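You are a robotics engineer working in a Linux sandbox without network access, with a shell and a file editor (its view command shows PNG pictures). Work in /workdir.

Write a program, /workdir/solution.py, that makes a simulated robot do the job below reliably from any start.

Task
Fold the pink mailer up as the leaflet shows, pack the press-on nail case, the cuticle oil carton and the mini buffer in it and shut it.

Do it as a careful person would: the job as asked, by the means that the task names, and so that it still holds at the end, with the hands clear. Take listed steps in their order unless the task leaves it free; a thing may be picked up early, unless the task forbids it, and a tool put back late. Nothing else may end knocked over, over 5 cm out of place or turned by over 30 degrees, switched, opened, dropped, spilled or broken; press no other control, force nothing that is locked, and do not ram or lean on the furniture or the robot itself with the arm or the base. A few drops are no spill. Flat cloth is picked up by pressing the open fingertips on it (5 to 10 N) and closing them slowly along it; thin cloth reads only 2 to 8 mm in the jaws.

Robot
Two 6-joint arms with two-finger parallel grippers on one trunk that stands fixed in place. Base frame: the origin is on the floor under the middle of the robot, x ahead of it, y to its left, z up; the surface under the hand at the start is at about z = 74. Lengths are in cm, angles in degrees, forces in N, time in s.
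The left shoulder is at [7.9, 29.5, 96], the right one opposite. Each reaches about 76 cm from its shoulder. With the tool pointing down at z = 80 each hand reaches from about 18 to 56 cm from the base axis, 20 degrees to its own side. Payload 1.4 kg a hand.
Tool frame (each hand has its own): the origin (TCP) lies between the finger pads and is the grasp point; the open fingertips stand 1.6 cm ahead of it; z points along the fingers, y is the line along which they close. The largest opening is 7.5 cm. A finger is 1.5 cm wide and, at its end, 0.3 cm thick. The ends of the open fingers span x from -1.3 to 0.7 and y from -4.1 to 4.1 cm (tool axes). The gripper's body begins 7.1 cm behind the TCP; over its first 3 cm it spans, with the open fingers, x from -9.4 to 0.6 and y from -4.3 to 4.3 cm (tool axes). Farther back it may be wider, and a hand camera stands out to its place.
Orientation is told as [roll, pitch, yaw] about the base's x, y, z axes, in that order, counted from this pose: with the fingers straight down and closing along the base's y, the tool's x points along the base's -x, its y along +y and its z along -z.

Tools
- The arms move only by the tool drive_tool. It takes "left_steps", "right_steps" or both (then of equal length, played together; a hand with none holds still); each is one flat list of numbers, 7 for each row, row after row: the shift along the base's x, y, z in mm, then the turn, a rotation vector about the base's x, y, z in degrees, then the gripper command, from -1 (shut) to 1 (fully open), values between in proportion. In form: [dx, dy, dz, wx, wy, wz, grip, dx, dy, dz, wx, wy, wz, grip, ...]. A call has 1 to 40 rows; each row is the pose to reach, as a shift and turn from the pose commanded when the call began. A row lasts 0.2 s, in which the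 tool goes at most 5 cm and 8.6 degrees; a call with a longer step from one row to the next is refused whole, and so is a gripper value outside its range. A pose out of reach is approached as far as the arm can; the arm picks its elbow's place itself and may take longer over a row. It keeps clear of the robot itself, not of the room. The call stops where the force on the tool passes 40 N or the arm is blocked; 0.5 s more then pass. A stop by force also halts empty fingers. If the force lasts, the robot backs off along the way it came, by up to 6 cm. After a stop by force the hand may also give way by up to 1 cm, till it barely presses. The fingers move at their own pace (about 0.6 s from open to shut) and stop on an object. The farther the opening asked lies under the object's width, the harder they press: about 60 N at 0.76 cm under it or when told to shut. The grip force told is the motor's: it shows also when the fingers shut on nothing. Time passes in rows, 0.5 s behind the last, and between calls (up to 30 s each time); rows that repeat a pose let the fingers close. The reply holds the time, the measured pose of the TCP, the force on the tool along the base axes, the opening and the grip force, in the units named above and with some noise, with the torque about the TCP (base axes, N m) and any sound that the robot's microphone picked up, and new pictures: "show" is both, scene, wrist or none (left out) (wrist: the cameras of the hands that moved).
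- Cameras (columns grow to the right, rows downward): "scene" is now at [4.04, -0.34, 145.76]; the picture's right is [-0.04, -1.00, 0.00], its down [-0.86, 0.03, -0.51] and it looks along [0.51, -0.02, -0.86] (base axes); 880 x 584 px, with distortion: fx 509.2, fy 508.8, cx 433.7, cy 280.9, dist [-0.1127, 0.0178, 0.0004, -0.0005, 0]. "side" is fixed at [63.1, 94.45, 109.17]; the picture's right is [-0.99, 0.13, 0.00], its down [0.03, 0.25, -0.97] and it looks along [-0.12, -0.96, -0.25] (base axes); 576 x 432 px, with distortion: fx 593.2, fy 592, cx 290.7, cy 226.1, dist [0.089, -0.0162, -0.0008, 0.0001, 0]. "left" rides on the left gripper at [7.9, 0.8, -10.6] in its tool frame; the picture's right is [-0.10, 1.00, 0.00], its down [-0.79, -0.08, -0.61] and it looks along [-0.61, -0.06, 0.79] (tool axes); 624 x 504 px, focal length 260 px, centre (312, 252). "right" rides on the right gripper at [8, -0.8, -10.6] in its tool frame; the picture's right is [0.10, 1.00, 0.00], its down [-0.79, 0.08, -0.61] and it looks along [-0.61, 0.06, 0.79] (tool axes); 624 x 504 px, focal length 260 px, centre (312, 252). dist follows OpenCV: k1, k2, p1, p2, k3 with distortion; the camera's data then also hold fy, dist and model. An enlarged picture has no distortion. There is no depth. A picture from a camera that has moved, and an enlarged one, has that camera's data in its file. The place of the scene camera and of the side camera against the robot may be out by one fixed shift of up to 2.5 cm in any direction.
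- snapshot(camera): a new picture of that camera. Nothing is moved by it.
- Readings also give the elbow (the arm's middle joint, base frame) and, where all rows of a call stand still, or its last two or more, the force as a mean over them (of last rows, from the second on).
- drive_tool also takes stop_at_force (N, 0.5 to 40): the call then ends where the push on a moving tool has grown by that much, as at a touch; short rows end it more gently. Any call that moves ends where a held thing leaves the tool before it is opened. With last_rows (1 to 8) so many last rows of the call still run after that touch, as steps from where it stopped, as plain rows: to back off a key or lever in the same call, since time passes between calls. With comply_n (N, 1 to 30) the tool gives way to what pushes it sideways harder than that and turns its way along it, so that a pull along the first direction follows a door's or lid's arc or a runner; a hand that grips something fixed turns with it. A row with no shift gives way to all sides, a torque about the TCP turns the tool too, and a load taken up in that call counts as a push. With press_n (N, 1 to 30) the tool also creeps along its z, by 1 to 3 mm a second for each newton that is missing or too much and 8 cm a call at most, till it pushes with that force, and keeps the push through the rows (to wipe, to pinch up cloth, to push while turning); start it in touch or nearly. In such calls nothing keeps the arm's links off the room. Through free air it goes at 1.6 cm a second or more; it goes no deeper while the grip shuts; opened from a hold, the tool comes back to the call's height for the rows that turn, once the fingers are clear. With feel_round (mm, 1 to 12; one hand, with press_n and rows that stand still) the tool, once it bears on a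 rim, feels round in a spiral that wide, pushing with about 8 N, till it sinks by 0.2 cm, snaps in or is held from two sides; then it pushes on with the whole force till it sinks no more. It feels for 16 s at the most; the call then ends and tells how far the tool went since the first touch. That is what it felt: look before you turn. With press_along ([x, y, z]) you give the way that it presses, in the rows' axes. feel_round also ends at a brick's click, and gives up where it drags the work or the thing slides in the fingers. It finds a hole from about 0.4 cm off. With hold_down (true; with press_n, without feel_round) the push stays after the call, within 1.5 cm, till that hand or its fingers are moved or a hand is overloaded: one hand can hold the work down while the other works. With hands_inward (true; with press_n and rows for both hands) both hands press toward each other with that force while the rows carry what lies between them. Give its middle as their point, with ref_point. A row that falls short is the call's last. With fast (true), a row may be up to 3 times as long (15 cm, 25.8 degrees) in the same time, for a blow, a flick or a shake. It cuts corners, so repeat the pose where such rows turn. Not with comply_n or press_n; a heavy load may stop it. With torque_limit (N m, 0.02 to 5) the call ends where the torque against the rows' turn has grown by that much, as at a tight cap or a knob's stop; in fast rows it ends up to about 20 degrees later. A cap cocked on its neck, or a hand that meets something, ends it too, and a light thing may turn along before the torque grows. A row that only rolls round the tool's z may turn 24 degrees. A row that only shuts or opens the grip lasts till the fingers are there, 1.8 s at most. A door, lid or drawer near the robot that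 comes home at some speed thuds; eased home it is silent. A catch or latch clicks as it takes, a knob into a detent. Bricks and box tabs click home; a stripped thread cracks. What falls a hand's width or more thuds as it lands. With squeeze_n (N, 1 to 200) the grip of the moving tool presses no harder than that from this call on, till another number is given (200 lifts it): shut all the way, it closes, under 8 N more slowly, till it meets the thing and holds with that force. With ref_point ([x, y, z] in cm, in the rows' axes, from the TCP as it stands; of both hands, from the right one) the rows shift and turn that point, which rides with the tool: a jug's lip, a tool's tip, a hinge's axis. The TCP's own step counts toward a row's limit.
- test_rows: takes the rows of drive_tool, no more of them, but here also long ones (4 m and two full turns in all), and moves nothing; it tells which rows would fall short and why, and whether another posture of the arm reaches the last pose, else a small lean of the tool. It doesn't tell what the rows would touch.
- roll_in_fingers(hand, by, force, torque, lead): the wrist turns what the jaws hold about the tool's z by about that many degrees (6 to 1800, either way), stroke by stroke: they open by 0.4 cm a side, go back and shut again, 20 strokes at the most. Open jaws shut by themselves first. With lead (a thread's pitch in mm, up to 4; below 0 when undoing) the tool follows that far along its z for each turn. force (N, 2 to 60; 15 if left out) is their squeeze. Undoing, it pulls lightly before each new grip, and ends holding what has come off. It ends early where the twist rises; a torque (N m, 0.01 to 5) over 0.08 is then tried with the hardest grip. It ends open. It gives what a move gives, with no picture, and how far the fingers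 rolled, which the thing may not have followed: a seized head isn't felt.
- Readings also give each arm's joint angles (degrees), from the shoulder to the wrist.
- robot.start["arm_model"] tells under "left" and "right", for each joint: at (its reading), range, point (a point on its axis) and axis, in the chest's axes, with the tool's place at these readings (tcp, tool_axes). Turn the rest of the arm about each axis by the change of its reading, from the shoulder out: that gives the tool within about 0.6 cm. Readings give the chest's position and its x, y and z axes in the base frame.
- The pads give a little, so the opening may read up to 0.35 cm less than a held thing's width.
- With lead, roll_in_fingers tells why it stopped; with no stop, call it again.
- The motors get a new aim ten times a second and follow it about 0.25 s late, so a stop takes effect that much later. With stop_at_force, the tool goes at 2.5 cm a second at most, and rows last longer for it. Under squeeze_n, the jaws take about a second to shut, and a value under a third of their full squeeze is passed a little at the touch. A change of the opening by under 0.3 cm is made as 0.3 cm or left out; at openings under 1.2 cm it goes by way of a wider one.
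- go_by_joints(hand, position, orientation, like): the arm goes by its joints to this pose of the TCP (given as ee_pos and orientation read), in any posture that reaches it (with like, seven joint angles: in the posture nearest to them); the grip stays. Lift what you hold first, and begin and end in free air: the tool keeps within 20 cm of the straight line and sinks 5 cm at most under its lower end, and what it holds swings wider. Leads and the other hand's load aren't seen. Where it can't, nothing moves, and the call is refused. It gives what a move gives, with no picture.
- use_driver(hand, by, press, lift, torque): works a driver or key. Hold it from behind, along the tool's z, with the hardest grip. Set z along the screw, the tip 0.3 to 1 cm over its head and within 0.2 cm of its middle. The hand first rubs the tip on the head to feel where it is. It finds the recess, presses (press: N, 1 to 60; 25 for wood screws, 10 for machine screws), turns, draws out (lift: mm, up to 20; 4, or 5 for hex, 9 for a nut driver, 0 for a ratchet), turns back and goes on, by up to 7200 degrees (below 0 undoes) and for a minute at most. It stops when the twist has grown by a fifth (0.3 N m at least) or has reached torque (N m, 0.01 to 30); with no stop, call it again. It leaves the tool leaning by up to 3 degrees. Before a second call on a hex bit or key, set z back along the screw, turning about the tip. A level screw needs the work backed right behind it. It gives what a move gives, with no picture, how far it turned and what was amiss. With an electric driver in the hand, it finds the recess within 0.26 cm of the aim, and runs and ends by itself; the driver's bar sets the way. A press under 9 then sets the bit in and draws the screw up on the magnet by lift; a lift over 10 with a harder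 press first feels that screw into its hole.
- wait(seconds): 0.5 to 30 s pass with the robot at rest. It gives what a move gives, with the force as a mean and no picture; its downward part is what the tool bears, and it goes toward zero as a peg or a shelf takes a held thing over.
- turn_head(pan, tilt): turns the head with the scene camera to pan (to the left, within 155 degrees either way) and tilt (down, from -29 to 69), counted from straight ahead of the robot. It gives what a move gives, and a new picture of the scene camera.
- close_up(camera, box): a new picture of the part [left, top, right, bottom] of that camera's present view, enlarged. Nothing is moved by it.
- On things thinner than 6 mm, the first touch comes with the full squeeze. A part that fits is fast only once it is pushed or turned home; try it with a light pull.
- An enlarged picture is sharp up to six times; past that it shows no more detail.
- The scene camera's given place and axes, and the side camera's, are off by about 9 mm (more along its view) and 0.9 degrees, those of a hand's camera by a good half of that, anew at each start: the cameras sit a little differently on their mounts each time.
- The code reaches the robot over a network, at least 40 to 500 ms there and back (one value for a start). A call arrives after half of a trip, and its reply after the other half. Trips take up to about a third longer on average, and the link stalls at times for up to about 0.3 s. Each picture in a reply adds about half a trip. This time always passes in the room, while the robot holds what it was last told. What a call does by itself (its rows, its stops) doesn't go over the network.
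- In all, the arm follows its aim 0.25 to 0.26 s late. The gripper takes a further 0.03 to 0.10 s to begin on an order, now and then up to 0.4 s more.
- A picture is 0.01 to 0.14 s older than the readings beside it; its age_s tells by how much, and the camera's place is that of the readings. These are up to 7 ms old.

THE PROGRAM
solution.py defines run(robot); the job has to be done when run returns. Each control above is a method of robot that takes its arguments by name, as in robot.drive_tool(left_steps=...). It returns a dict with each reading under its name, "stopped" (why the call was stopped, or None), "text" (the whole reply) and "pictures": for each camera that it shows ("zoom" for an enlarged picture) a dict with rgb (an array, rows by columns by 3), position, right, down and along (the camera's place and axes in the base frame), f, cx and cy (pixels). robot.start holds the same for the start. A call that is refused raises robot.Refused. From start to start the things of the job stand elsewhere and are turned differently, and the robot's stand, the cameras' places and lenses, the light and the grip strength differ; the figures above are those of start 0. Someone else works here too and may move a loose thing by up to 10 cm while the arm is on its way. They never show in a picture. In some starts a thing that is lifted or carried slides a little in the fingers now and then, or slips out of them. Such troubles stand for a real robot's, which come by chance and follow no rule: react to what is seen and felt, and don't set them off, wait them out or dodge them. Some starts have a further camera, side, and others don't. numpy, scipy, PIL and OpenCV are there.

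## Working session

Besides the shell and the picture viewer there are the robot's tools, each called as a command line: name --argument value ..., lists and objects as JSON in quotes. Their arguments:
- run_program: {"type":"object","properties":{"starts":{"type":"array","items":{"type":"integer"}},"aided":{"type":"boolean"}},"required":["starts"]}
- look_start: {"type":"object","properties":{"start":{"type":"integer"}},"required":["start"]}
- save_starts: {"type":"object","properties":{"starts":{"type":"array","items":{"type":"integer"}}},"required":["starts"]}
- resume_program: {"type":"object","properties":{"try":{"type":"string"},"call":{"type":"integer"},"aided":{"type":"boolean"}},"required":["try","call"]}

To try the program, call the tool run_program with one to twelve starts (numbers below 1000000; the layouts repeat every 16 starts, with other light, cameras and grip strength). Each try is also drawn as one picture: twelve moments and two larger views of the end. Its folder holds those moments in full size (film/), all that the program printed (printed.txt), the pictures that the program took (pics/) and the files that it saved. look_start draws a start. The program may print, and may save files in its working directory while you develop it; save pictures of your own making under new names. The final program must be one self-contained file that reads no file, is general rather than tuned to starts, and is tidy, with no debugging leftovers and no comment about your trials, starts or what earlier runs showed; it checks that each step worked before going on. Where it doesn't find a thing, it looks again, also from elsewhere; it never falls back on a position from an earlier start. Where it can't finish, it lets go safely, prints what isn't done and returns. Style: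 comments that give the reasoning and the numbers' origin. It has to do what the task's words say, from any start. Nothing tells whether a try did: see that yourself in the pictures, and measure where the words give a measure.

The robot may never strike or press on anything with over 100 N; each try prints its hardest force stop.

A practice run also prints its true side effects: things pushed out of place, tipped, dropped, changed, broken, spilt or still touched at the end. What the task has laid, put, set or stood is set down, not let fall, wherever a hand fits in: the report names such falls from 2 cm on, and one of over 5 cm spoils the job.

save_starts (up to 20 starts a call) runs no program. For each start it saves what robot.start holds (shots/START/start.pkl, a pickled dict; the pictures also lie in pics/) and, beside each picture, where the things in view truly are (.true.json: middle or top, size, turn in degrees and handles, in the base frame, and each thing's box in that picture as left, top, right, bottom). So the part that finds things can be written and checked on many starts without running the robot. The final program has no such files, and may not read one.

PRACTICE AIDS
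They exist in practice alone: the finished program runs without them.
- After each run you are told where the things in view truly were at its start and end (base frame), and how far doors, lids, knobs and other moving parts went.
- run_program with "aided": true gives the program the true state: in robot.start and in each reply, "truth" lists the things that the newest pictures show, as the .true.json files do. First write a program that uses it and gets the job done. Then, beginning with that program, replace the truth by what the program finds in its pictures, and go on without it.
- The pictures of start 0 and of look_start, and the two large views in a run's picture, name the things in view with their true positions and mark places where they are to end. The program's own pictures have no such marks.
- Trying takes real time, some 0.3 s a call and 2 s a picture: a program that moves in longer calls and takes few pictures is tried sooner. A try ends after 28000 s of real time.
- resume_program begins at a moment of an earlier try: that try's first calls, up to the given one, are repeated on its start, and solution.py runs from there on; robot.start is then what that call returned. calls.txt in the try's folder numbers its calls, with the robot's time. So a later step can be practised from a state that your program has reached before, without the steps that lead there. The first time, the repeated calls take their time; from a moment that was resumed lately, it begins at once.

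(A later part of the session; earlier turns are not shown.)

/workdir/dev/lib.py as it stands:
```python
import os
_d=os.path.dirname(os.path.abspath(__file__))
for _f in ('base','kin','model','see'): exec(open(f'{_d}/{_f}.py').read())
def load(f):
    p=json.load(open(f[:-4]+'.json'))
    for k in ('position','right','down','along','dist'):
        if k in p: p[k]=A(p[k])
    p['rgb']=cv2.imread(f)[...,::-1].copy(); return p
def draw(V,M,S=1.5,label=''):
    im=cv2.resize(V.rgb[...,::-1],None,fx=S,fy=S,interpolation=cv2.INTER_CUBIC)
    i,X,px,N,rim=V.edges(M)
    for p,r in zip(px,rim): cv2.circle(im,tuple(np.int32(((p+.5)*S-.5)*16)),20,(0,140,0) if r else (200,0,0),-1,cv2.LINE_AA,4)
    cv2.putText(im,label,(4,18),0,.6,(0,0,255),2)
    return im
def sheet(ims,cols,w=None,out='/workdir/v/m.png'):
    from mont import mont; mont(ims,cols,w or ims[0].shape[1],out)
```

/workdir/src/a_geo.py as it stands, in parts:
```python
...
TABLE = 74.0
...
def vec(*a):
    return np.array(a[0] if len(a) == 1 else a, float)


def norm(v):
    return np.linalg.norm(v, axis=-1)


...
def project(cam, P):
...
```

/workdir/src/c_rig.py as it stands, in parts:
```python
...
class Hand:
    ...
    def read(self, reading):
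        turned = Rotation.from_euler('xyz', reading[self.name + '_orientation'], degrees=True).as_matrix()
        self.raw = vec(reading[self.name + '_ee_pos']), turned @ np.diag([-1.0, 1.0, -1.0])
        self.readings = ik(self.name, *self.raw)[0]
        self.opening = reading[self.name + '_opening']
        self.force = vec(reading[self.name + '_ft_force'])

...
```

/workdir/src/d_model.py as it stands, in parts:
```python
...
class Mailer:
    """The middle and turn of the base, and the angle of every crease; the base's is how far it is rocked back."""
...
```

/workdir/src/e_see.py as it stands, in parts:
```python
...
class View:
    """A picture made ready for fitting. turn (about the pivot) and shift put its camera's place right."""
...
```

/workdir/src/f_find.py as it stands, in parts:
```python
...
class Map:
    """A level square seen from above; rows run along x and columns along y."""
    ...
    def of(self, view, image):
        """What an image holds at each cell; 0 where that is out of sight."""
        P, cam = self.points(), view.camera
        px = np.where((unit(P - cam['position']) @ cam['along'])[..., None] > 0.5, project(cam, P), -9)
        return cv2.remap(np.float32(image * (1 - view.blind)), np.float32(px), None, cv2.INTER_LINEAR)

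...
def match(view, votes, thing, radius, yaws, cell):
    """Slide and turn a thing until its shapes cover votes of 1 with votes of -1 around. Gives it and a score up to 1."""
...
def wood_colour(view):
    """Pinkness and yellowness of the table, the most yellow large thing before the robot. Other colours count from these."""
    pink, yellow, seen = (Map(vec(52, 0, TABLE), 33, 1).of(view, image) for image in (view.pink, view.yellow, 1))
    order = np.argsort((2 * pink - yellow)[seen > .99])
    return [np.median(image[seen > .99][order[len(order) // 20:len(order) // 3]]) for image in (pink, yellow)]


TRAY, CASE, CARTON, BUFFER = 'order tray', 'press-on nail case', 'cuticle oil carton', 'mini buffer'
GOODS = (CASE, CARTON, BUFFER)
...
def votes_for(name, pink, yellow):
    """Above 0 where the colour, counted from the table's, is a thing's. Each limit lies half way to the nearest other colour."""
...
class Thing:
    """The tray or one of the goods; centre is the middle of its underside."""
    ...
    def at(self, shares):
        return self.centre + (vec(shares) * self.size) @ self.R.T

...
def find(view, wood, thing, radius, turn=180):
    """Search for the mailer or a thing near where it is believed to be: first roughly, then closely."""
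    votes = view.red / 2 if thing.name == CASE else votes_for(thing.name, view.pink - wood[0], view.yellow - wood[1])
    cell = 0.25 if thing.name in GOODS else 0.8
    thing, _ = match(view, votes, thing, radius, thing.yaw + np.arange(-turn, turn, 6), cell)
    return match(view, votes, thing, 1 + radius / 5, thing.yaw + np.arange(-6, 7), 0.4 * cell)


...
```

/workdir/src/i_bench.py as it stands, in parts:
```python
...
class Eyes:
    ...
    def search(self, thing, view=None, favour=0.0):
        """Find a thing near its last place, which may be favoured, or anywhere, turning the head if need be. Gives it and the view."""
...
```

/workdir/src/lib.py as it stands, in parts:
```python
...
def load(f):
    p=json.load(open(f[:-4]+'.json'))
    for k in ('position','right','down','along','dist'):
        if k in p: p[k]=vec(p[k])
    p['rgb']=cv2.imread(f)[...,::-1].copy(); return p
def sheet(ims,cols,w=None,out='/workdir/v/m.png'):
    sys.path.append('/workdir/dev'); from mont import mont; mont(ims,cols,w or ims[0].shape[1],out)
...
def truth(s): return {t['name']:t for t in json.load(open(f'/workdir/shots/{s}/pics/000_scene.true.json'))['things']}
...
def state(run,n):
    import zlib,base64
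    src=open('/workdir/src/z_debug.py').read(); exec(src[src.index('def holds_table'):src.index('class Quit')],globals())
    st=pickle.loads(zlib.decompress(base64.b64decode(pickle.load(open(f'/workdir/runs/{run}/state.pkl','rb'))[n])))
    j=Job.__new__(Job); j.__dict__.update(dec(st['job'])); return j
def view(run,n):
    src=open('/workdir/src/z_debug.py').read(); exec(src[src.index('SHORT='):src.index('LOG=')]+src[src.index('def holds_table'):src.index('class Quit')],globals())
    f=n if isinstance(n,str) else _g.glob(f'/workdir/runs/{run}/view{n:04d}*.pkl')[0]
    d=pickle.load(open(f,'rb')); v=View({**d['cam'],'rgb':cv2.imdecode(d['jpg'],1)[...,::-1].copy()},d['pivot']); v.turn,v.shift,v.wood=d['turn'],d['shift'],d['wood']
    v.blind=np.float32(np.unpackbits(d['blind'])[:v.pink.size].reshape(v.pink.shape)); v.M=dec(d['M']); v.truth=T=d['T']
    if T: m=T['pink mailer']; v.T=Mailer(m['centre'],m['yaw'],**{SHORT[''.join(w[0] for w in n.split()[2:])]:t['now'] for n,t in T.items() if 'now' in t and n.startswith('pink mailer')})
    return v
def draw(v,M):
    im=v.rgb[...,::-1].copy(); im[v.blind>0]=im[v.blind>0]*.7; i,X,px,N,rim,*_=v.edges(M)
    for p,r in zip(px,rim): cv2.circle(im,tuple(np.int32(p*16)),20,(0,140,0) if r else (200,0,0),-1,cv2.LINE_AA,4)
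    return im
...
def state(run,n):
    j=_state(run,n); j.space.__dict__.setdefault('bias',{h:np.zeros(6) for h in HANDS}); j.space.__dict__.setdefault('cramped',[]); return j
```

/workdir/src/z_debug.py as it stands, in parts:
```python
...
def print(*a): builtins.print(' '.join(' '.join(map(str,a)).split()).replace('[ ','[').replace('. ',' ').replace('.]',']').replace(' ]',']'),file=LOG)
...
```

```bash
cd /workdir/src; sed -n '99,131p' ../runs/141_start104/log.txt | cut -c1-210; echo; grep -n "==" ../runs/141_start103/log.txt | tail -14 | cut -c1-40 | tr '\n' ' '; echo; awk '/== .* bend the tuck/{f=1} f' ../runs/141_start103/log.txt | head -50 | cut -c1-200
```

```text
== 349 roll the side walls in (1575s, t=768)
349 PLAN roll_over 1.5 l [-22.9 0] z[-0 0.3 -1] x[-0 -1 -0.3] | r [12.4 8.3] z[0.1 0.7 -0.7] x[-0.1 -0.7 -0.7]
354 look r by0.4 [0.2 -0.2 -0.1][-0 -0 2] bearR~89/90 d[0.2 -0.2]1 {lid=-55}
358 grip bearR 0.21
362 measure l by0.6 [0.4 -0.2 -0.1][-1 0 3] fearL~89/88 bearL~93/91 d[0.2 -0.2]-0 {back=87 bearR=94}
370-383 follow outerL 87/92 topL 57/38 innerL 13/9 [3.2 4.3 4.4] {back=78 bearR=103 fearL=106 bearL=96 outerL=92 topL=38 innerL=9 y=-12.8 yaw=-73}
386 measure l by1.2 [0.7 1 0.1][-1 -1 1] bearR~93/103 fearL~91/100 outerL~93/91 topL~25/41 innerL~25/9 d[0.1 0.5]-3 {back=86 fearL=100 bearL=104 topL=41}
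386-391 follow outerL 90/89 topL 99/98 innerL 52/56 [2.2 1.1 4.1] {fearL=90 bearL=90 outerL=89 topL=98 innerL=56}
>> 393 heard: click, click
Trying to roll the side walls in: the pink mailer is not to be seen.
While getting clear: the pink mailer is not to be seen.
While getting clear: the pink mailer is not to be seen.
While getting clear: the pink mailer is not to be seen.
== 428 roll the side walls in (1780s, t=906)
428 PLAN roll_over 1.4 r [22.9 0] z[0 0.3 -1] x[-0 -1 -0.3] | l [-12.6 0] z[0 0.5 -0.9] x[0 -0.9 -0.5]
430 look l by0.5 [0.2 0.4 0.5][-0 -0 3] outerL~90/90 d[0.2 0.5]-3 {front=88 bearR=90 topL=81 innerL=98}
432 grip outerL 0.86
436 measure r by1.1 [0.5 0.3 -0.9][1 -1 2] fearR~91/91 bearR~93/90 d[0.1 -0]0 {x=39.3 yaw=-78 TILT 1}
442-453 follow outerR 87/90 topR 57/40 innerR 13/15 [1.1 1.5 5.3] {outerR=90 topR=40 innerR=15 TILT 1}
455 measure r by1.2 [0.2 -0.2 0.1][-1 1 1] outerR~85/90 innerR~32/15 d[0.1 -0]0 {TILT 1}
455-460 follow outerR 90/89 topR 99/98 innerR 52/60 [-1.2 1.6 4.1] {topR=98 innerR=60 TILT 1}
>> 461 stopped in row 5 (right hand): the held thing left the tool; the commanded pose is now the measured one
>> 473 heard: click, click
Trying to roll the side walls in: the mailer does not look as it should.
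While getting clear: the mailer does not look as it should.
While getting clear: the mailer does not look as it should.
While getting clear: the mailer does not look as it should.
== 490 pack the press-on nail case (1996s, t=1002)
Trying to pack the press-on nail case: the mailer does not look as it should.
While getting clear: the mailer does not look as it should.
While getting clear: the mailer does not look as it should.
While getting clear: the mailer does not look as it should.
== 502 pack the press-on nail case (2033s, t=1050)

121:== 483 pack the press-on nail case ( 133:== 514 pack the cuticle oil carton ( 145:== 552 pack the mini buffer (1949s,  155:== 577 pack the mini buffer (1992s,  167:== 602 set the wings square (2041s,  178:== 639 bend the tuck flap (2157s, t= 188:== 672 shut the lid (2276s, t=1440) 198:== 721 shut the lid (2418s, t=1532) 201:== 723 shut the lid (2472s, t=1532) 204:== 725 shut the lid (2527s, t=1532) 207:== 727 shut the lid (2579s, t=1532) 210:== 729 shut the lid (2633s, t=1532) 213:== 731 shut the lid (2684s, t=1532) 216:== 733 shut the lid (2735s, t=1532) 
== 639 bend the tuck flap (2157s, t=1358)
639 SLIDE [39.4 -10.9 -141] [40 -9 -160] [6.5 -8.6] front
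641 look l by0.3 [0.2 -0.4 0.4][0 -1 2] front~90/89 d[0.3 0.3]-1
645 grip front 0.18
651 stock d[0.3 0.3]-1 {x=39.9 y=-10.1 yaw=-159}
651 PLAN carry 0.6 r [4 25.6] z[-0.3 0.8 -0.5] x[1 0.2 -0.1] | l [-9.4 -4.3] z[0.2 0.7 -0.7] x[1 -0.1 0.1]
653 look l by0.3 [-0.1 -0 0.5][1 -0 2] d[0.3 0.3]-1
658 look r by0.3 [0 -0.2 0.2][1 -3 -0] lid~-65/-64 tuck~0/0 d[0.3 0.3]-1
662 grip tuck 0.22
672 measure r by0.4 [0.1 0 -0.3][-0 1 1] lid~-52/-53 tuck~78/78 d[0.4 0.2]-1 {back=91 lid=-53 tuck=78}
== 672 shut the lid (2276s, t=1440)
672 PLAN tuck_in 2.5 r [0 23.6] z[-0.5 0.1 -0.9] x[0.9 0.1 -0.5] | l [-9.4 -4.3] z[0.3 0.6 -0.7] x[0.9 -0.4 -0]
676 look l by0.4 [-0.1 0.2 0.3][1 -1 3] d[0.4 0.2]-1
681 look r by0.3 [0.2 0.2 0.1][0 -3 -0] lid~-52/-53 tuck~80/78 d[0.4 0.3]-1
684-689 follow tuck 136/142 [-4.1 7.1 -0.5] {tuck=142}
691 measure r by0.2 [0.2 0.2 0.4][-1 -4 -0] lid~-51/-54 tuck~141/142 d[0.3 0.2]-0
691-701 follow lid 39/36 tuck 140/148 [4.5 6.2 0.1] {lid=36 tuck=148}
705 measure r by0.9 [0.2 -0.3 -0.3][-2 0 1] lid~39/36 tuck~144/147 d[0.6 0.1]-0
705-710 follow lid 72/74 tuck 126/137 [5.2 6.3 3.9] {lid=74 tuck=137}
721 stock lid~37/35 tuck~87/87 d[0.4 0.3]-1 {lid=35 tuck=87 y=-8.6}
== 721 shut the lid (2418s, t=1532)
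Trying to shut the lid: the hands have no room.
723 stock lid~37/35 tuck~87/87 d[0.5 0.3]-1
== 723 shut the lid (2472s, t=1532)
Trying to shut the lid: no hand can slide the mailer to where there is room.
725 stock lid~37/35 tuck~84/87 d[0.4 0.3]-1
== 725 shut the lid (2527s, t=1532)
Trying to shut the lid: no hand can slide the mailer to where there is room.
727 stock lid~37/35 tuck~83/87 d[0.4 0.3]-1
== 727 shut the lid (2579s, t=1532)
Trying to shut the lid: no hand can slide the mailer to where there is room.
729 stock lid~37/35 tuck~82/87 d[0.4 0.3]-1
== 729 shut the lid (2633s, t=1532)
Trying to shut the lid: no hand can slide the mailer to where there is room.
731 stock lid~37/35 tuck~83/87 d[0.4 0.3]-1
== 731 shut the lid (2684s, t=1532)
Trying to shut the lid: no hand can slide the mailer to where there is room.
733 stock lid~37/35 tuck~86/87 d[0.5 0.3]-1
== 733 shut the lid (2735s, t=1532)
Trying to shut the lid: no hand can slide the mailer to where there is room.
735 stock lid~37/35 tuck~83/87 d[0.4 0.3]-1
737 stock d[0.5 0.3]-1
Not done: shut the lid, set the wings square, bend the tuck flap.
```

View /workdir/runs/141_start104/film.png

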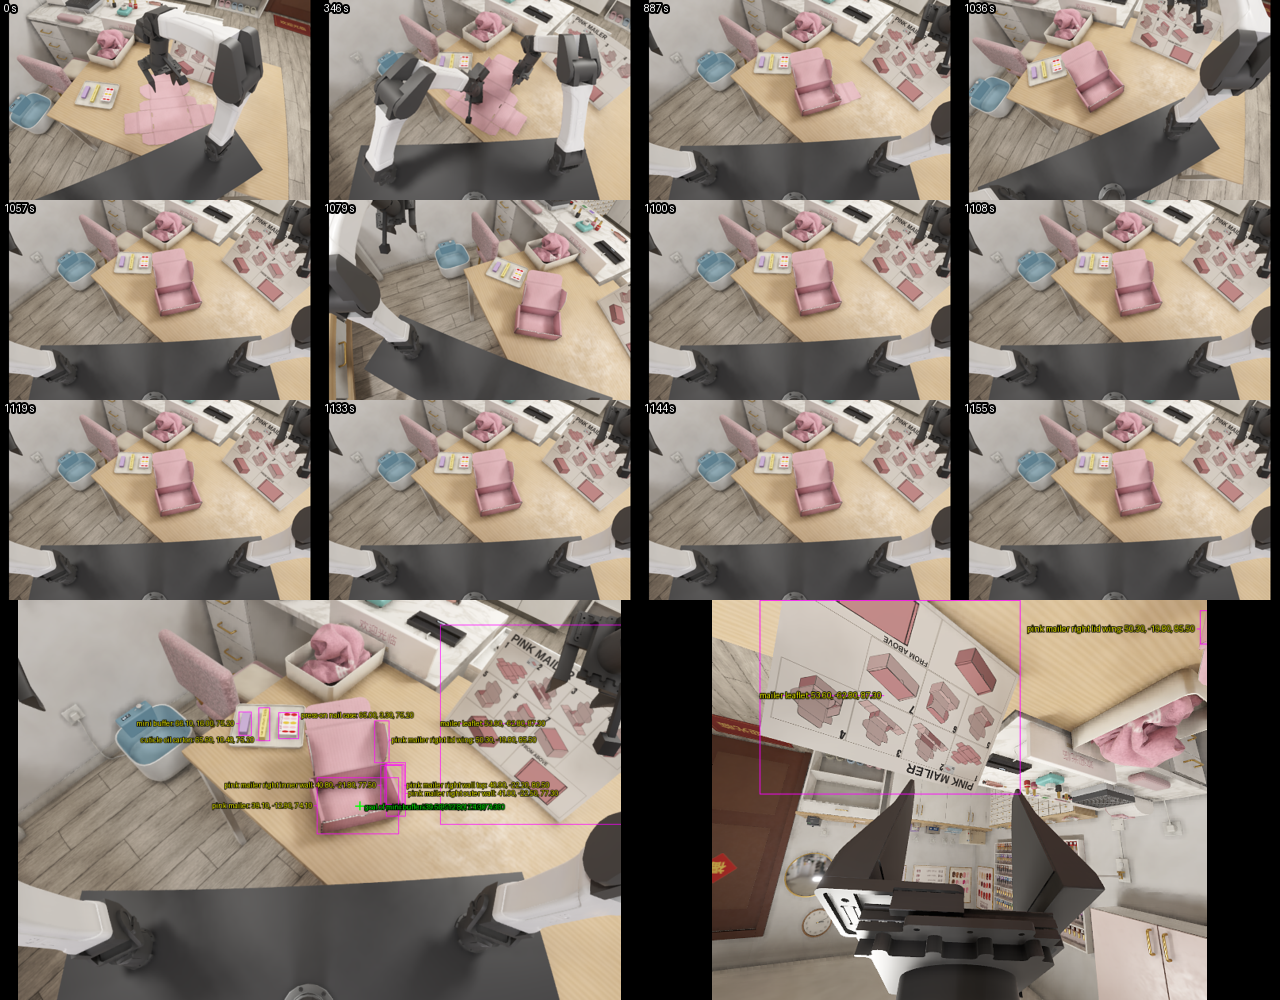

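```bash
cd /workdir/src; grep -n "SLIDE\|stock" ../runs/141_start104/log.txt | cut -c1-150; cat > t7.py <<'E'
from lib import *
import glob
run='141_start104'; last=None
for f in sorted(glob.glob(f'/workdir/runs/{run}/view*h.pkl')):
    d=pickle.load(open(f,'rb')); c=d['T'].get(CASE)
    if c and (last is None or norm(vec(c['centre'])-last)>.5): last=vec(c['centre']); print(f[-9:],c['centre'],c['yaw'])
for n in (3,37,64,117,160,246,349):
    j=state(run,n); t=j.space.things[TRAY]; print(n,t.centre,t.yaw,j.tray_home.centre,j.wood,j.head_shift,j.mailer.pose)
E
python3 t7.py; cat f_find.py
```

```text
2:3 stock d[1.9 1.2]-0 {x=29.9 y=-25.0 yaw=-107}
14:37 stock wingR~13/19 wingL~0/0 d[0.2 -0.4]-0 {yaw=-104}
25:67 SLIDE [30 -25.5 -104.2] [31 -12 -90] [10.6 18.5] wingR
28:79 stock d[0.2 -0.5]-1 {x=30.6 y=-12.1 yaw=-90}
40:119 SLIDE [30.9 -12.6 -91.2] [40 -6 -130] [10.6 18.5] wingR
43:130 stock d[0.3 -0.3]-0 {x=39.2 y=-5.1 yaw=-128}
49:160 stock back~60/60 lid~-58/-58 bearR~0/-1 bearL~0/1 d[0.3 -0.2]-1 {back=60 lid=-58 bearR=-1 wingR=85 bearL=1 topL=4}
51:160 SLIDE [39.2 -5.3 -129.6] [40 -6 -130] [10.6 18.5] wingR
54:170 stock d[0.3 -0.2]-1 {back=57 lid=-55}
62:206 SLIDE [38.8 -5 -131.5] [37 -12 -130] [-4 -8.6] front
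65:219 stock d[0.4 -0.1]-0 {lid=-57 x=37.0 y=-11.1}
72:248 SLIDE [37.3 -11.3 -129.4] [40 -12 -80] [-4 -8.6] front
75:261 stock d[0.2 -0.2]-1 {back=53 x=40.2 yaw=-80}
0003h.pkl [55.8, 0.0, 75.2] 148.0
0078h.pkl [56.1, 4.1, 75.2] 140.0
0116h.pkl [55.0, 2.5, 75.2] 153.0
0129h.pkl [64.9, 3.3, 75.2] 175.0
3 [67.32 46.12 74.  ] -40 [67.32 46.12 74.  ] [np.float32(-0.21816061), np.float32(0.24962163)] [ 0.02  0.   -0.36] [  31.79  -23.77 -107.02]
37 [65.56 44.52 74.  ] -40 [65.64 44.48 74.  ] [np.float32(-0.21816061), np.float32(0.24962163)] [-1.66 -1.63 -0.36] [  30.06  -25.34 -104.27]
64 [65.56 44.52 74.  ] -40 [65.64 44.48 74.  ] [np.float32(-0.21816061), np.float32(0.24962163)] [-1.66 -1.63 -0.36] [  30.04  -25.47 -104.18]
117 [65.72 44.52 74.  ] -44 [65.63 44.59 74.  ] [np.float32(-0.21816061), np.float32(0.24962163)] [-1.67 -1.52 -0.36] [ 30.92 -12.56 -91.22]
160 [65.4  44.84 74.  ] -40 [65.66 44.94 74.  ] [np.float32(-0.21816061), np.float32(0.24962163)] [-1.64 -1.18 -0.36] [  39.17   -5.35 -129.64]
246 [65.56 44.84 74.  ] -44 [65.65 44.94 74.  ] [np.float32(-0.21816061), np.float32(0.24962163)] [-1.65 -1.18 -0.36] [  37.32  -11.27 -129.39]
349 [65.4  44.84 74.  ] -44 [65.56 44.98 74.  ] [np.float32(-0.21816061), np.float32(0.24962163)] [-1.74 -1.14 -0.36] [ 40.72 -11.47 -82.25]
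# ---------------------------------------------------------------- finding things on the table

class Map:
    """A level square seen from above; rows run along x and columns along y."""

    def __init__(self, middle, half, cell):
        self.middle, self.cell, self.n = middle, cell, int(half / cell)

    def points(self):
        k = np.arange(-self.n, self.n + 1) * self.cell
        return self.middle + np.stack(np.broadcast_arrays(k[:, None], k, 0), -1)

    def of(self, view, image):
        """What an image holds at each cell; 0 where that is out of sight."""
        P, cam = self.points(), view.camera
        px = np.where((unit(P - cam['position']) @ cam['along'])[..., None] > 0.5, project(cam, P), -9)
        return cv2.remap(np.float32(image * (1 - view.blind)), np.float32(px), None, cv2.INTER_LINEAR)

    def cells(self, P):
        return ((P - self.middle) / self.cell + self.n)[..., :2]

    def read(self, image, P):
        return image[tuple(np.moveaxis(np.clip(np.rint(self.cells(P)), 0, 2 * self.n).astype(int), -1, 0))]

    def shadow(self, view, shapes):
        """The cells that convex shapes hide from a camera."""
        eye, mask = view.camera['position'], np.zeros((2 * self.n + 1,) * 2, np.uint8)
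        for P in shapes:
            cells = self.cells(eye + (P - eye) * (self.middle[2] - eye[2]) / (P[:, 2:] - eye[2]))
            cv2.fillConvexPoly(mask, cv2.convexHull(np.int32(16 * cells[:, ::-1])), 1, shift=4)
        return mask


def disc(radius):
    return cv2.getStructuringElement(cv2.MORPH_ELLIPSE, (2 * radius + 1,) * 2)


def match(view, votes, thing, radius, yaws, cell):
    """Slide and turn a thing until its shapes cover votes of 1 with votes of -1 around. Gives it and a score up to 1."""
    middle = np.r_[thing.centre[:2], np.median(np.concatenate(thing.shapes())[:, 2])]
    size = 1.3 * norm(np.concatenate(thing.shapes()) - middle).max() + 6 * cell
    small, large, best = Map(middle, size, cell), Map(middle, size + radius, cell), (-np.inf, thing)
    ground = large.of(view, np.clip(votes, -1, 1))
    if thing.name == CASE:
        # Glare on its glossy lid pales the colours, so they count by how far they stand out from those around.
        ground -= cv2.GaussianBlur(ground, (0, 0), 0.7 / cell)
        ground /= np.sqrt(cv2.GaussianBlur(ground ** 2, (0, 0), 0.7 / cell)) + 0.01
    # Where glare or a finger leaves several places equally good, the nearest wins.
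    strayed = 0.03 * (norm(large.points() - middle)[small.n:-small.n, small.n:-small.n] / radius) ** 2
    for yaw in yaws:
        inside = small.shadow(view, thing.moved(thing.centre, yaw).shapes())
        ring = cv2.dilate(inside, disc(3)) - inside
        kernel = cv2.GaussianBlur(np.float32(inside / max(inside.sum(), 1) - ring / max(ring.sum(), 1)) / 2, (0, 0), 0.7)
        _, score, _, at = cv2.minMaxLoc(cv2.matchTemplate(ground, kernel, cv2.TM_CCORR) - strayed)
        if score > best[0]:
            best = score, thing.moved(middle[:2] + (vec(at[::-1]) - large.n + small.n) * cell, yaw)
    return best[::-1]


def wood_colour(view):
    """Pinkness and yellowness of the table, the most yellow large thing before the robot. Other colours count from these."""
    pink, yellow, seen = (Map(vec(52, 0, TABLE), 33, 1).of(view, image) for image in (view.pink, view.yellow, 1))
    order = np.argsort((2 * pink - yellow)[seen > .99])
    return [np.median(image[seen > .99][order[len(order) // 20:len(order) // 3]]) for image in (pink, yellow)]


TRAY, CASE, CARTON, BUFFER = 'order tray', 'press-on nail case', 'cuticle oil carton', 'mini buffer'
GOODS = (CASE, CARTON, BUFFER)
SIZES = {TRAY: vec(16, 21, 1.2), CASE: vec(8.5, 5.2, 1.6), CARTON: vec(11, 1.8, 1.7), BUFFER: vec(7.5, 2.4, 1.6)}
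TRAY_FLOOR = 0.4
# The case is as white as the tray, so it is found by the red and yellow nails on its label: middle and half width of each.
NAILS = [(a, b, width) for a, width in ((-3.25, .54), (0, .47), (3.25, .35)) for b in (1.42, -0.64)]


def votes_for(name, pink, yellow):
    """Above 0 where the colour, counted from the table's, is a thing's. Each limit lies half way to the nearest other colour."""
    if name == TRAY:
        return np.minimum(np.maximum(2 * pink - yellow - .2, -pink - .1), 2 * (.17 - pink)) / .1
    if name == CARTON:
        return np.minimum(-pink - .11, .45 - yellow) / .06
    if name == BUFFER:
        return np.minimum(pink - .2, -yellow - .29) / .07
    return np.minimum(pink - .14, .6 - pink) / .04


class Thing:
    """The tray or one of the goods; centre is the middle of its underside."""

    def __init__(self, name, centre, yaw):
        self.name, self.size, self.centre, self.yaw, self.R = name, SIZES[name], centre, yaw, rot(UP, yaw)

    def moved(self, centre, yaw):
        return Thing(self.name, np.r_[centre, self.centre[len(centre):]], yaw)

    def at(self, shares):
        return self.centre + (vec(shares) * self.size) @ self.R.T

    def corners(self):
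        return self.at(list(product((-.5, .5), (-.5, .5), (0, 1))))

    def shapes(self):
        if self.name != CASE:
            return [self.corners()]
        k = np.arange(0, 360, 30)
        return [self.at(np.stack([a + width * cos(k), b + 0.88 * sin(k), self.size[2] + 0 * k], 1) / self.size) for a, b, width in NAILS]

    def underside(self):
        return self.at(list(product(np.linspace(-.5, .5, 7), np.linspace(-.5, .5, 7 if self.name == TRAY else 2), (0,))))

    def gap(self, X):
        return box_gap((X - self.centre) @ self.R, self.size * (-.5, -.5, -9), self.size * (.5, .5, 1))


def find(view, wood, thing, radius, turn=180):
    """Search for the mailer or a thing near where it is believed to be: first roughly, then closely."""
    votes = view.red / 2 if thing.name == CASE else votes_for(thing.name, view.pink - wood[0], view.yellow - wood[1])
    cell = 0.25 if thing.name in GOODS else 0.8
    thing, _ = match(view, votes, thing, radius, thing.yaw + np.arange(-turn, turn, 6), cell)
    return match(view, votes, thing, 1 + radius / 5, thing.yaw + np.arange(-6, 7), 0.4 * cell)


class Table:
    """The table's edge and its free part. One picture tells no height, so all behind that part counts as 30 cm tall."""

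    def __init__(self, view, wood, mailer, tray):
        self.map = Map(vec(55, -5, TABLE), 65, 0.5)
        pink, yellow, light = (self.map.of(view, cv2.GaussianBlur(image, (0, 0), 1.2)) for image in (view.pink, view.yellow, view.light))
        seen, grey = self.map.of(view, 1) > .99, 2 * (pink - wood[0]) - (yellow - wood[1])
        # Glare and shade change the wood's colour gradually; the floor and all that stands on the table begin with a step.
        step = sum(k * cv2.morphologyEx(image, cv2.MORPH_GRADIENT, disc(1)) for k, image in ((1.5, yellow), (1, light)))
        even = seen & (step < 0.075 + 1.5 * np.median(step[seen & (grey < .06)]))
        n, patches = cv2.connectedComponents(cv2.erode(np.uint8(even), disc(2)))
        wooden = cv2.dilate(np.uint8(np.isin(patches, [k for k in range(1, n) if np.percentile(grey[patches == k], 25) < 0.15])), disc(3))
        work = cv2.dilate(self.map.shadow(view, mailer.shapes() + tray.shapes()), disc(1))
        # An edge of the table is a line that has nearly all the wood on one side and runs along it for 18 cm.
        border, cells = self.outline(wooden | work)[:, 0, ::-1], np.moveaxis(np.indices(seen.shape), 0, -1)
        in_sight = cv2.erode(np.uint8(seen & (work == 0)), disc(4))[tuple(border.T)]
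        self.inside = np.full(seen.shape, 30.0)
        for normal in arm_plane(np.arange(0, 360, 0.5))[0][:, :2]:
            offset = np.percentile(border @ normal, 98)
            if in_sight[abs(offset - border @ normal) < 1.5].sum() * self.map.cell > 18:
                self.inside = np.minimum(self.inside, (offset + 1 - cells @ normal) * self.map.cell)
        glare = seen & (grey < np.where(light > np.percentile(light[wooden > 0], 15), 0.32, 0.1)) & (self.inside > 0)
        free = cv2.fillPoly(0 * work, [self.outline(wooden | work | glare)], 1)
        behind = cv2.morphologyEx((np.maximum.accumulate(free) - free) * seen, cv2.MORPH_OPEN, disc(8))
        self.free = self.map.cell * np.subtract(*(cv2.distanceTransform(m, cv2.DIST_L2, 5).clip(0, 999) for m in (1 - behind, behind)))

    @staticmethod
    def outline(mask):
        mask = cv2.morphologyEx(cv2.morphologyEx(mask, cv2.MORPH_CLOSE, disc(3)), cv2.MORPH_OPEN, disc(3))
        return max(cv2.findContours(mask, cv2.RETR_EXTERNAL, cv2.CHAIN_APPROX_NONE)[0], key=cv2.contourArea)

    def gap(self, X):
        """Beyond the edge a finger would find nothing to stand on, so that is out of bounds too."""
        height = X[..., 2] - TABLE
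        return np.minimum(np.maximum(self.map.read(self.free, X), height - 30), np.maximum(self.map.read(self.inside, X), 3 * height - 2))
```

```bash
cd /workdir/src; sed -n 1,75p e_see.py; cat > t7.py <<'E'
from lib import *
import glob
ims=[]
def vi(v,w,name): return np.uint8(np.dstack([np.clip(votes_for(name,v.pink-w[0],v.yellow-w[1]),-1,1)*127+127]*3))
run='141_start104'
v=view(run,3); w=wood_colour(v); ims+=[v.rgb[...,::-1].copy(),vi(v,w,TRAY)]
print(find(v,w,Thing(TRAY,vec(60,6,74.),148),5,30)[1],find(v,w,Thing(TRAY,vec(55,5,74.),0),42,180)[1])
f=[f for f in sorted(glob.glob(f'/workdir/runs/{run}/view0[34]*h.pkl')) if int(f[-9:-5])>393][0]; print(f)
v=view(run,f); ims+=[draw(v,v.M),vi(v,w,'m')]; print(find(v,w,v.M,13,36)[1],find(v,w,v.T,13,36)[1],{k:round(a) for k,a in v.M.angle.items()})
sheet(ims,2,640)
E
python3 t7.py
```

```text
# ---------------------------------------------------------------- seeing the mailer

def edge_samples(pitch=0.7):
    """Points along the blank's cut edges and creases: panel's number, place, direction, and the way that a cut faces."""
    rows = []
    for k, (name, (parent, crease, out, outline)) in enumerate(PANELS.items()):
        for a, b in zip(vec(outline), np.roll(outline, -1, 0)):
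            def along(point, way):
                return abs((a - point) @ way) + abs((b - point) @ way) < 0.02
            if not any(child[0] == name and along(*child[1:3]) for child in PANELS.values()):
                n, facing = max(1, round(norm(b - a) / pitch)), unit(b - a)[::-1] * (-1, 1)
                facing *= 0 if parent and along(crease, out) else np.sign((a - np.mean(outline, 0)) @ facing)
                rows += [(k, *(a + (b - a) * (i + .5) / n), *unit(b - a), *facing) for i in range(n)]
    return vec(rows)


def carried_by(name):
    return {name}.union(*[carried_by(child) for child, panel in PANELS.items() if panel[0] == name])


SAMPLES = edge_samples()
MOVES_WITH = {name: np.isin(SAMPLES[:, 0], [list(PANELS).index(n) for n in carried_by(name)]) for name in PANELS}


def card_depth(mailer, eye, X):
    """Where the rays from the eye through X first meet card, as a share of the way to X (inf: nowhere)."""
    first = np.full(len(X), np.inf)
    for name, (N, offset) in SIDES.items():
        R, t = mailer.frame(name)
        start, rays = (eye - t) @ R, (X - eye) @ R
        k = (np.sign(start[2]) * CARD / 2 - start[2]) / (rays[:, 2] + 1e-9)
        hit = (k > 0) & ((start[:2] + k[:, None] * rays[:, :2]) @ N > offset).all(1)
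        first = np.where(hit, np.minimum(first, k), first)
    return first


def colours(rgb, blur=0.9):
    """Pinkness, yellowness and lightness. As logarithms they change by a mere constant with light and colour cast."""
    r, g, b = np.moveaxis(np.log(cv2.GaussianBlur(rgb.astype(np.float32), (0, 0), blur) + 12), -1, 0)
    return r + b - 2 * g, r - b, (r + g + b) / 3


# The model's edges as a camera sees them: number of the sample, place, pixel, normal in the picture (off the card),
# whether it is on the outline, how wide its cut face looks in cm, and its share where several lie on one spot.
Edges = namedtuple('Edges', 'i X px N rim cut share')


class View:
    """A picture made ready for fitting. turn (about the pivot) and shift put its camera's place right."""

    def __init__(self, picture, pivot=None, balls=()):
        self.given, self.rgb = picture, picture['rgb']
        self.pivot = picture['position'] if pivot is None else pivot
        self.turn, self.shift = np.eye(3), np.zeros(3)
        self.pink, self.yellow, self.light = colours(self.rgb)
        self.red, self.blind = (self.pink + self.yellow) / 2, np.zeros_like(self.pink)
        ring = np.outer(cos(np.arange(0, 360, 30)), picture['right']) + np.outer(sin(np.arange(0, 360, 30)), picture['down'])
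        for X, r in balls:
            ray = X - picture['position']
            if ray @ picture['along'] > max(0.45 * norm(ray), r):
                cv2.fillConvexPoly(self.blind, np.int32(project(picture, X + 1.15 * r * ring)), 1)

    @property
    def camera(self):
        return {**self.given, 'position': self.pivot + self.turn @ (self.given['position'] - self.pivot) + self.shift,
                **{k: self.turn @ self.given[k] for k in ('right', 'down', 'along')}}

    def scale(self, X):
        """Pixels to the centimetre."""
        cam = self.camera
        return cam['f'] / np.median((X - cam['position']) @ cam['along'])

    def keep_to(self, window):
        """Paint over all that is not seen through a window, in the colour that prevails there. Gives that colour."""
        seen = cv2.fillConvexPoly(0 * self.blind, cv2.convexHull(np.int32(project(self.camera, window))), 1) > self.blind
0.17553288329315186 0.4912439935401642
/workdir/runs/141_start104/view0413h.pkl
0.368894791952769 0.367710115510446 {'base': 0, 'front': 86, 'back': 87, 'lid': -56, 'tuck': 0, 'fearR': 87, 'bearR': 93, 'wingR': 83, 'outerR': 0, 'topR': 0, 'innerR': 0, 'fearL': 91, 'bearL': 99, 'wingL': 87, 'outerL': 90, 'topL': 90, 'innerL': 90}
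```

View /workdir/v/m.png

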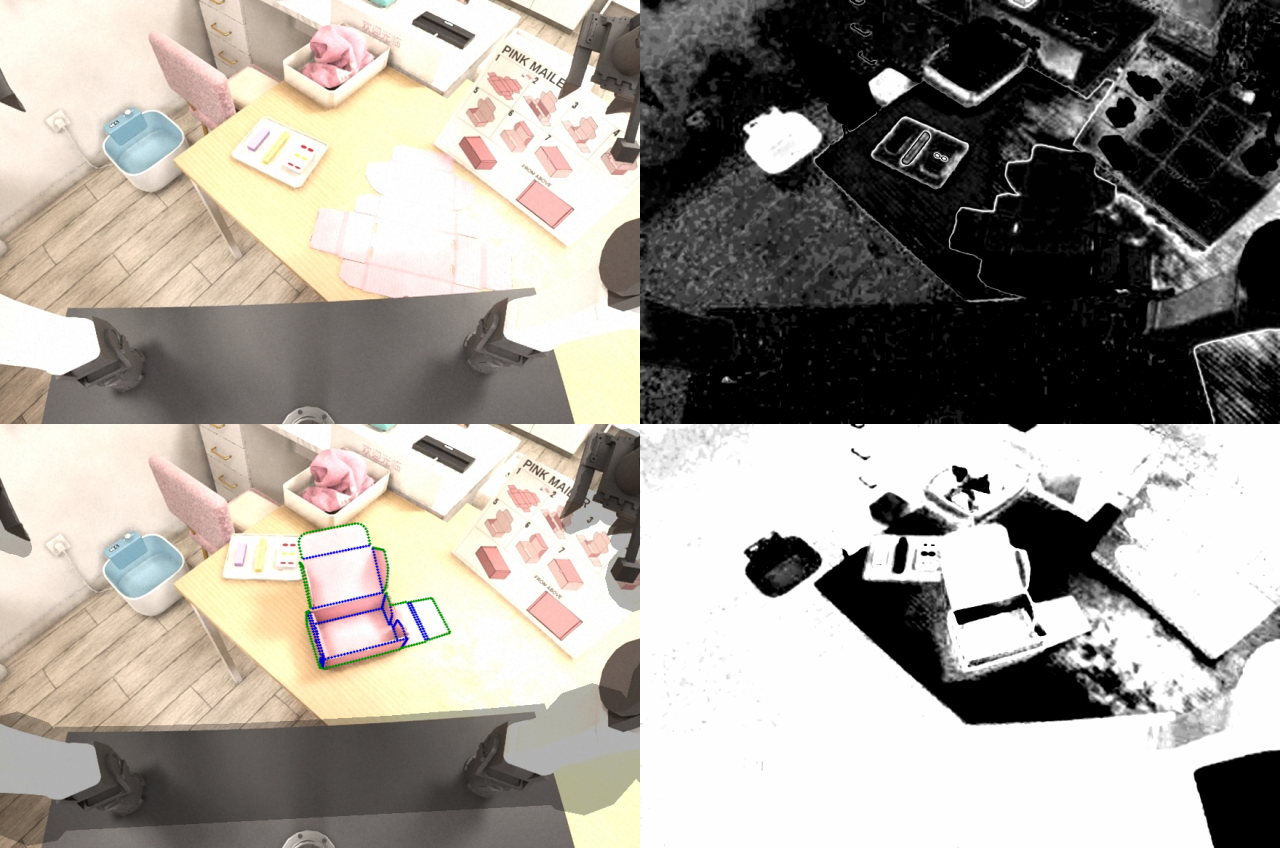

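```bash
cd /workdir/src; cat > t7.py <<'E'
from lib import *
import glob
seen={}
for d in sorted(glob.glob('/workdir/runs/1[0-9][0-9]_start*')):
    f=glob.glob(d+'/view000[0-4]h.pkl')
    if f: seen[int(d.split('start')[1])]=f[0]
rows=[]
for s,f in seen.items():
    v=view('',f); w=wood_colour(v); m=Map(vec(52,0,TABLE),33,1)
    p,y=m.of(v,v.pink),m.of(v,v.yellow); k=(abs(p-w[0])<.03)&(abs(y-w[1])<.04)
    rgb=[np.median(m.of(v,v.rgb[...,c])[k]) for c in range(3)]
    pl=v.rgb[-90:-50,250:350].reshape(-1,3); c=[np.median(i[-90:-50,250:350]) for i in (v.pink,v.yellow)]
    px=np.int32(project(v.camera,v.T.at(0,9,0)[None]))[0]; mc=[np.median(i[px[1]-9:px[1]+9,px[0]-9:px[0]+9]) for i in (v.pink,v.yellow)]
    rows.append((rgb[1],s,rgb,w,c,mc))
rows.sort(key=lambda r:-r[0]); print(len(rows))
for r in rows[:14]+rows[14::9]: print(r[1],vec(r[2]),'wood',vec(r[3]),'plate',vec(r[4]),'w-p',vec(r[3])-r[4],'card-w',vec(r[5])-r[3])
pickle.dump(seen,open('/workdir/v/first.pkl','wb'))
E
python3 t7.py
```

```text
86
104 [254.16 252.47 197.  ] wood [-0.22  0.25] plate [0.01 0.08] w-p [-0.23  0.17] card-w [ 0.22 -0.25]
56 [254.03 233.79 189.09] wood [-0.12  0.28] plate [0.03 0.01] w-p [-0.15  0.27] card-w [ 0.19 -0.28]
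75 [249.24 225.62 188.42] wood [-0.08  0.26] plate [ 0.03 -0.05] w-p [-0.11  0.32] card-w [ 0.22 -0.23]
11 [244.49 215.43 175.34] wood [-0.08  0.32] plate [ 0.02 -0.02] w-p [-0.1   0.34] card-w [ 0.2  -0.24]
96 [237.06 213.86 179.34] wood [-0.06  0.26] plate [ 0.04 -0.06] w-p [-0.1   0.33] card-w [ 0.27 -0.15]
74 [230.69 207.   172.74] wood [-0.07  0.28] plate [ 0.04 -0.02] w-p [-0.11  0.3 ] card-w [ 0.29 -0.19]
51 [238.91 206.39 160.58] wood [-0.1   0.38] plate [-0.    0.14] w-p [-0.09  0.24] card-w [ 0.25 -0.21]
3 [241.38 205.5  162.11] wood [-0.07  0.39] plate [0.01 0.1 ] w-p [-0.08  0.28] card-w [ 0.23 -0.23]
22 [227.04 204.5  169.44] wood [-0.08  0.28] plate [ 0.03 -0.05] w-p [-0.11  0.33] card-w [ 0.29 -0.17]
63 [231.57 201.56 158.97] wood [-0.09  0.36] plate [0.01 0.05] w-p [-0.1   0.31] card-w [ 0.27 -0.19]
64 [224.9  200.66 160.96] wood [-0.1   0.31] plate [0. 0.] w-p [-0.1   0.31] card-w [ 0.3  -0.18]
30 [227.   200.25 157.41] wood [-0.1   0.35] plate [-0.    0.06] w-p [-0.1   0.29] card-w [ 0.29 -0.16]
86 [222.38 198.41 165.29] wood [-0.06  0.28] plate [ 0.06 -0.04] w-p [-0.12  0.32] card-w [ 0.26 -0.16]
90 [223.71 197.75 157.08] wood [-0.1   0.34] plate [-0.01  0.03] w-p [-0.09  0.31] card-w [ 0.29 -0.16]
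53 [227.2  197.67 161.95] wood [-0.06  0.32] plate [ 0.03 -0.02] w-p [-0.09  0.34] card-w [ 0.28 -0.18]
95 [227.06 192.56 151.55] wood [-0.07  0.38] plate [0.04 0.07] w-p [-0.11  0.31] card-w [ 0.29 -0.19]
72 [206.65 186.84 147.31] wood [-0.13  0.32] plate [-0.01 -0.  ] w-p [-0.12  0.32] card-w [ 0.3  -0.18]
98 [209.28 183.78 146.84] wood [-0.09  0.34] plate [0.01 0.06] w-p [-0.09  0.27] card-w [ 0.27 -0.17]
36 [206.26 181.73 142.63] wood [-0.1   0.34] plate [-0.01  0.03] w-p [-0.08  0.31] card-w [ 0.26 -0.18]
68 [192.52 178.87 153.51] wood [-0.07  0.21] plate [ 0.03 -0.12] w-p [-0.1   0.33] card-w [ 0.25 -0.16]
57 [188.28 174.25 151.5 ] wood [-0.06  0.21] plate [ 0.04 -0.13] w-p [-0.1   0.33] card-w [ 0.29 -0.16]
20 [187.08 167.91 134.17] wood [-0.1   0.31] plate [-0.    0.01] w-p [-0.1  0.3] card-w [ 0.26 -0.17]
```

```bash
cd /workdir/src; cat > t8.py <<'E'
from lib import *
import glob,re,lib
from multiprocessing import Pool
def find2(view, wood, thing, radius, turn=180):
    lost = max(-0.13 - wood[0], 0)
    pink, yellow = (image - np.clip(image, level, level + lost) for image, level in zip((view.pink, view.yellow), wood))
    votes = view.red / 2 if thing.name == CASE else votes_for(thing.name, pink, yellow)
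    if thing.name not in GOODS: votes=np.where(view.light>5.55,np.maximum(votes,min(lost*40-1,W)),votes)
    cell = 0.25 if thing.name in GOODS else 0.8
    thing, _ = match(view, votes, thing, radius, thing.yaw + np.arange(-turn, turn, 6), cell)
    return match(view, votes, thing, 1 + radius / 5, thing.yaw + np.arange(-6, 7), 0.4 * cell)
W=0.6
def over(v,g):
    u=View({**v.given,'rgb':np.uint8(np.clip(v.rgb*g,0,255))},v.pivot); u.blind,u.turn,u.shift,u.M,u.T,u.truth=v.blind,v.turn,v.shift,v.M,v.T,v.truth; return u
def one(a):
    run,G=a; L=open(f'/workdir/runs/{run}/log.txt').read()
    v=view(run,3); w=wood_colour(v); m=Map(vec(52,0,TABLE),33,1); k=(abs(m.of(v,v.pink)-w[0])<.03)&(abs(m.of(v,v.yellow)-w[1])<.04)
    g=G/np.median(m.of(v,v.rgb[...,1])[k]) if G else 1
    v=over(v,g); w=wood_colour(v); c=v.truth[CARTON]; out=f'{run[4:]} {G} w{vec(w)}'
    n=int(re.search(r'== (\d+) pack',L)[1]); u=over(view(run,[f for f in sorted(glob.glob(f'/workdir/runs/{run}/view*h.pkl')) if int(f[-9:-5])>n][0]),g)
    for F in (find,find2):
        M,q=F(v,w,Mailer((45,-5),0),42); t,qt=F(v,w,Thing(TRAY,vec(55,5,TABLE),0),42,90); M2,q2=F(u,w,u.M,13,36)
        bad=lambda a,b,d:'!' if norm(a.centre[:2]-vec(b)[:2])>d else ' '
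        out+=f' | {q:.2f}{bad(M,v.T.centre,4)} {qt:.2f}{bad(t,c["centre"],5)} {q2:.2f}{bad(M2,u.T.centre,2)}'
        for name in GOODS:
            x,qq=F(u,w,Thing(name,vec(*c['centre'][:2],74.4),0),13,90 if name!=CASE else 180); out+=f' {qq:.2f}{bad(x,u.truth[name]["centre"],2)}'
    return out
if __name__=='__main__':
    cv2.setNumThreads(1)
    with Pool(2) as p:
        for r in p.imap(one,[('141_start104',0)]+[(f'141_start{s}',G) for s in (96,98,99,102,105,107,111) for G in (242,258)]): print(r)
E
time python3 t8.py
```

```text
start104 0 w[-0.22  0.25] | 0.54  0.49! 0.37  0.41  0.12  0.10! | 0.51  0.71  0.73  0.41  0.12  0.10 
start96 242 w[-0.11  0.22] | 0.83  0.70  0.79  0.53  0.61  0.24  | 0.83  0.70  0.79  0.53  0.61  0.24 
start96 258 w[-0.13  0.16] | 0.43  0.63  0.73  0.46  0.44  0.02! | 0.43  0.63  0.73  0.46  0.44  0.02!
start98 242 w[-0.16  0.27] | 0.87  0.63  0.67  0.57  0.55  0.26  | 0.63  0.72  0.70  0.57  0.55  0.29 
start98 258 w[-0.19  0.21] | 0.76  0.37  0.53! 0.48  0.35  0.00! | 0.49  0.69  0.56  0.48  0.35  0.00!
start99 242 w[-0.16  0.25] | 0.80  0.60  0.64  0.52  0.41  0.21  | 0.72  0.73  0.69  0.52  0.41  0.25 
start99 258 w[-0.17  0.22] | 0.60  0.49  0.58  0.50  0.31  0.06  | 0.43  0.71  0.63  0.50  0.31  0.07 
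start102 242 w[-0.2  0.3] | 0.71  0.35! 0.62  0.43  0.33  0.25  | 0.60  0.71  0.86  0.43  0.33  0.38 
start102 258 w[-0.23  0.25] | 0.60  0.51! 0.56! 0.43  0.16  0.11  | 0.51  0.69  0.74  0.43  0.16  0.10 
start105 242 w[-0.19  0.29] | 0.87  0.50  0.59  0.53  0.34  0.30  | 0.65  0.71  0.70  0.53  0.35  0.32 
start105 258 w[-0.2   0.24] | 0.74  0.33! 0.51! 0.48  0.24  0.08! | 0.40  0.63  0.53  0.48  0.25  0.08 
start107 242 w[-0.18  0.28] | 0.55  0.40  0.67  0.47  0.43  0.38  | 0.49  0.73  0.83  0.47  0.43  0.46 
start107 258 w[-0.2   0.24] | 0.47  0.36! 0.62  0.43  0.27  0.11  | 0.36  0.72  0.85  0.43  0.27  0.16 
start111 242 w[-0.21  0.31] | 0.72  0.35! 0.49  0.55  0.49  0.36  | 0.62  0.71  0.82  0.55  0.50  0.48 
start111 258 w[-0.22  0.26] | 0.65  0.46! 0.47  0.48  0.37  0.16! | 0.54  0.64  0.80  0.48  0.38  0.21 
real	0m8.166s
user	0m13.953s
sys	0m0.362s
```

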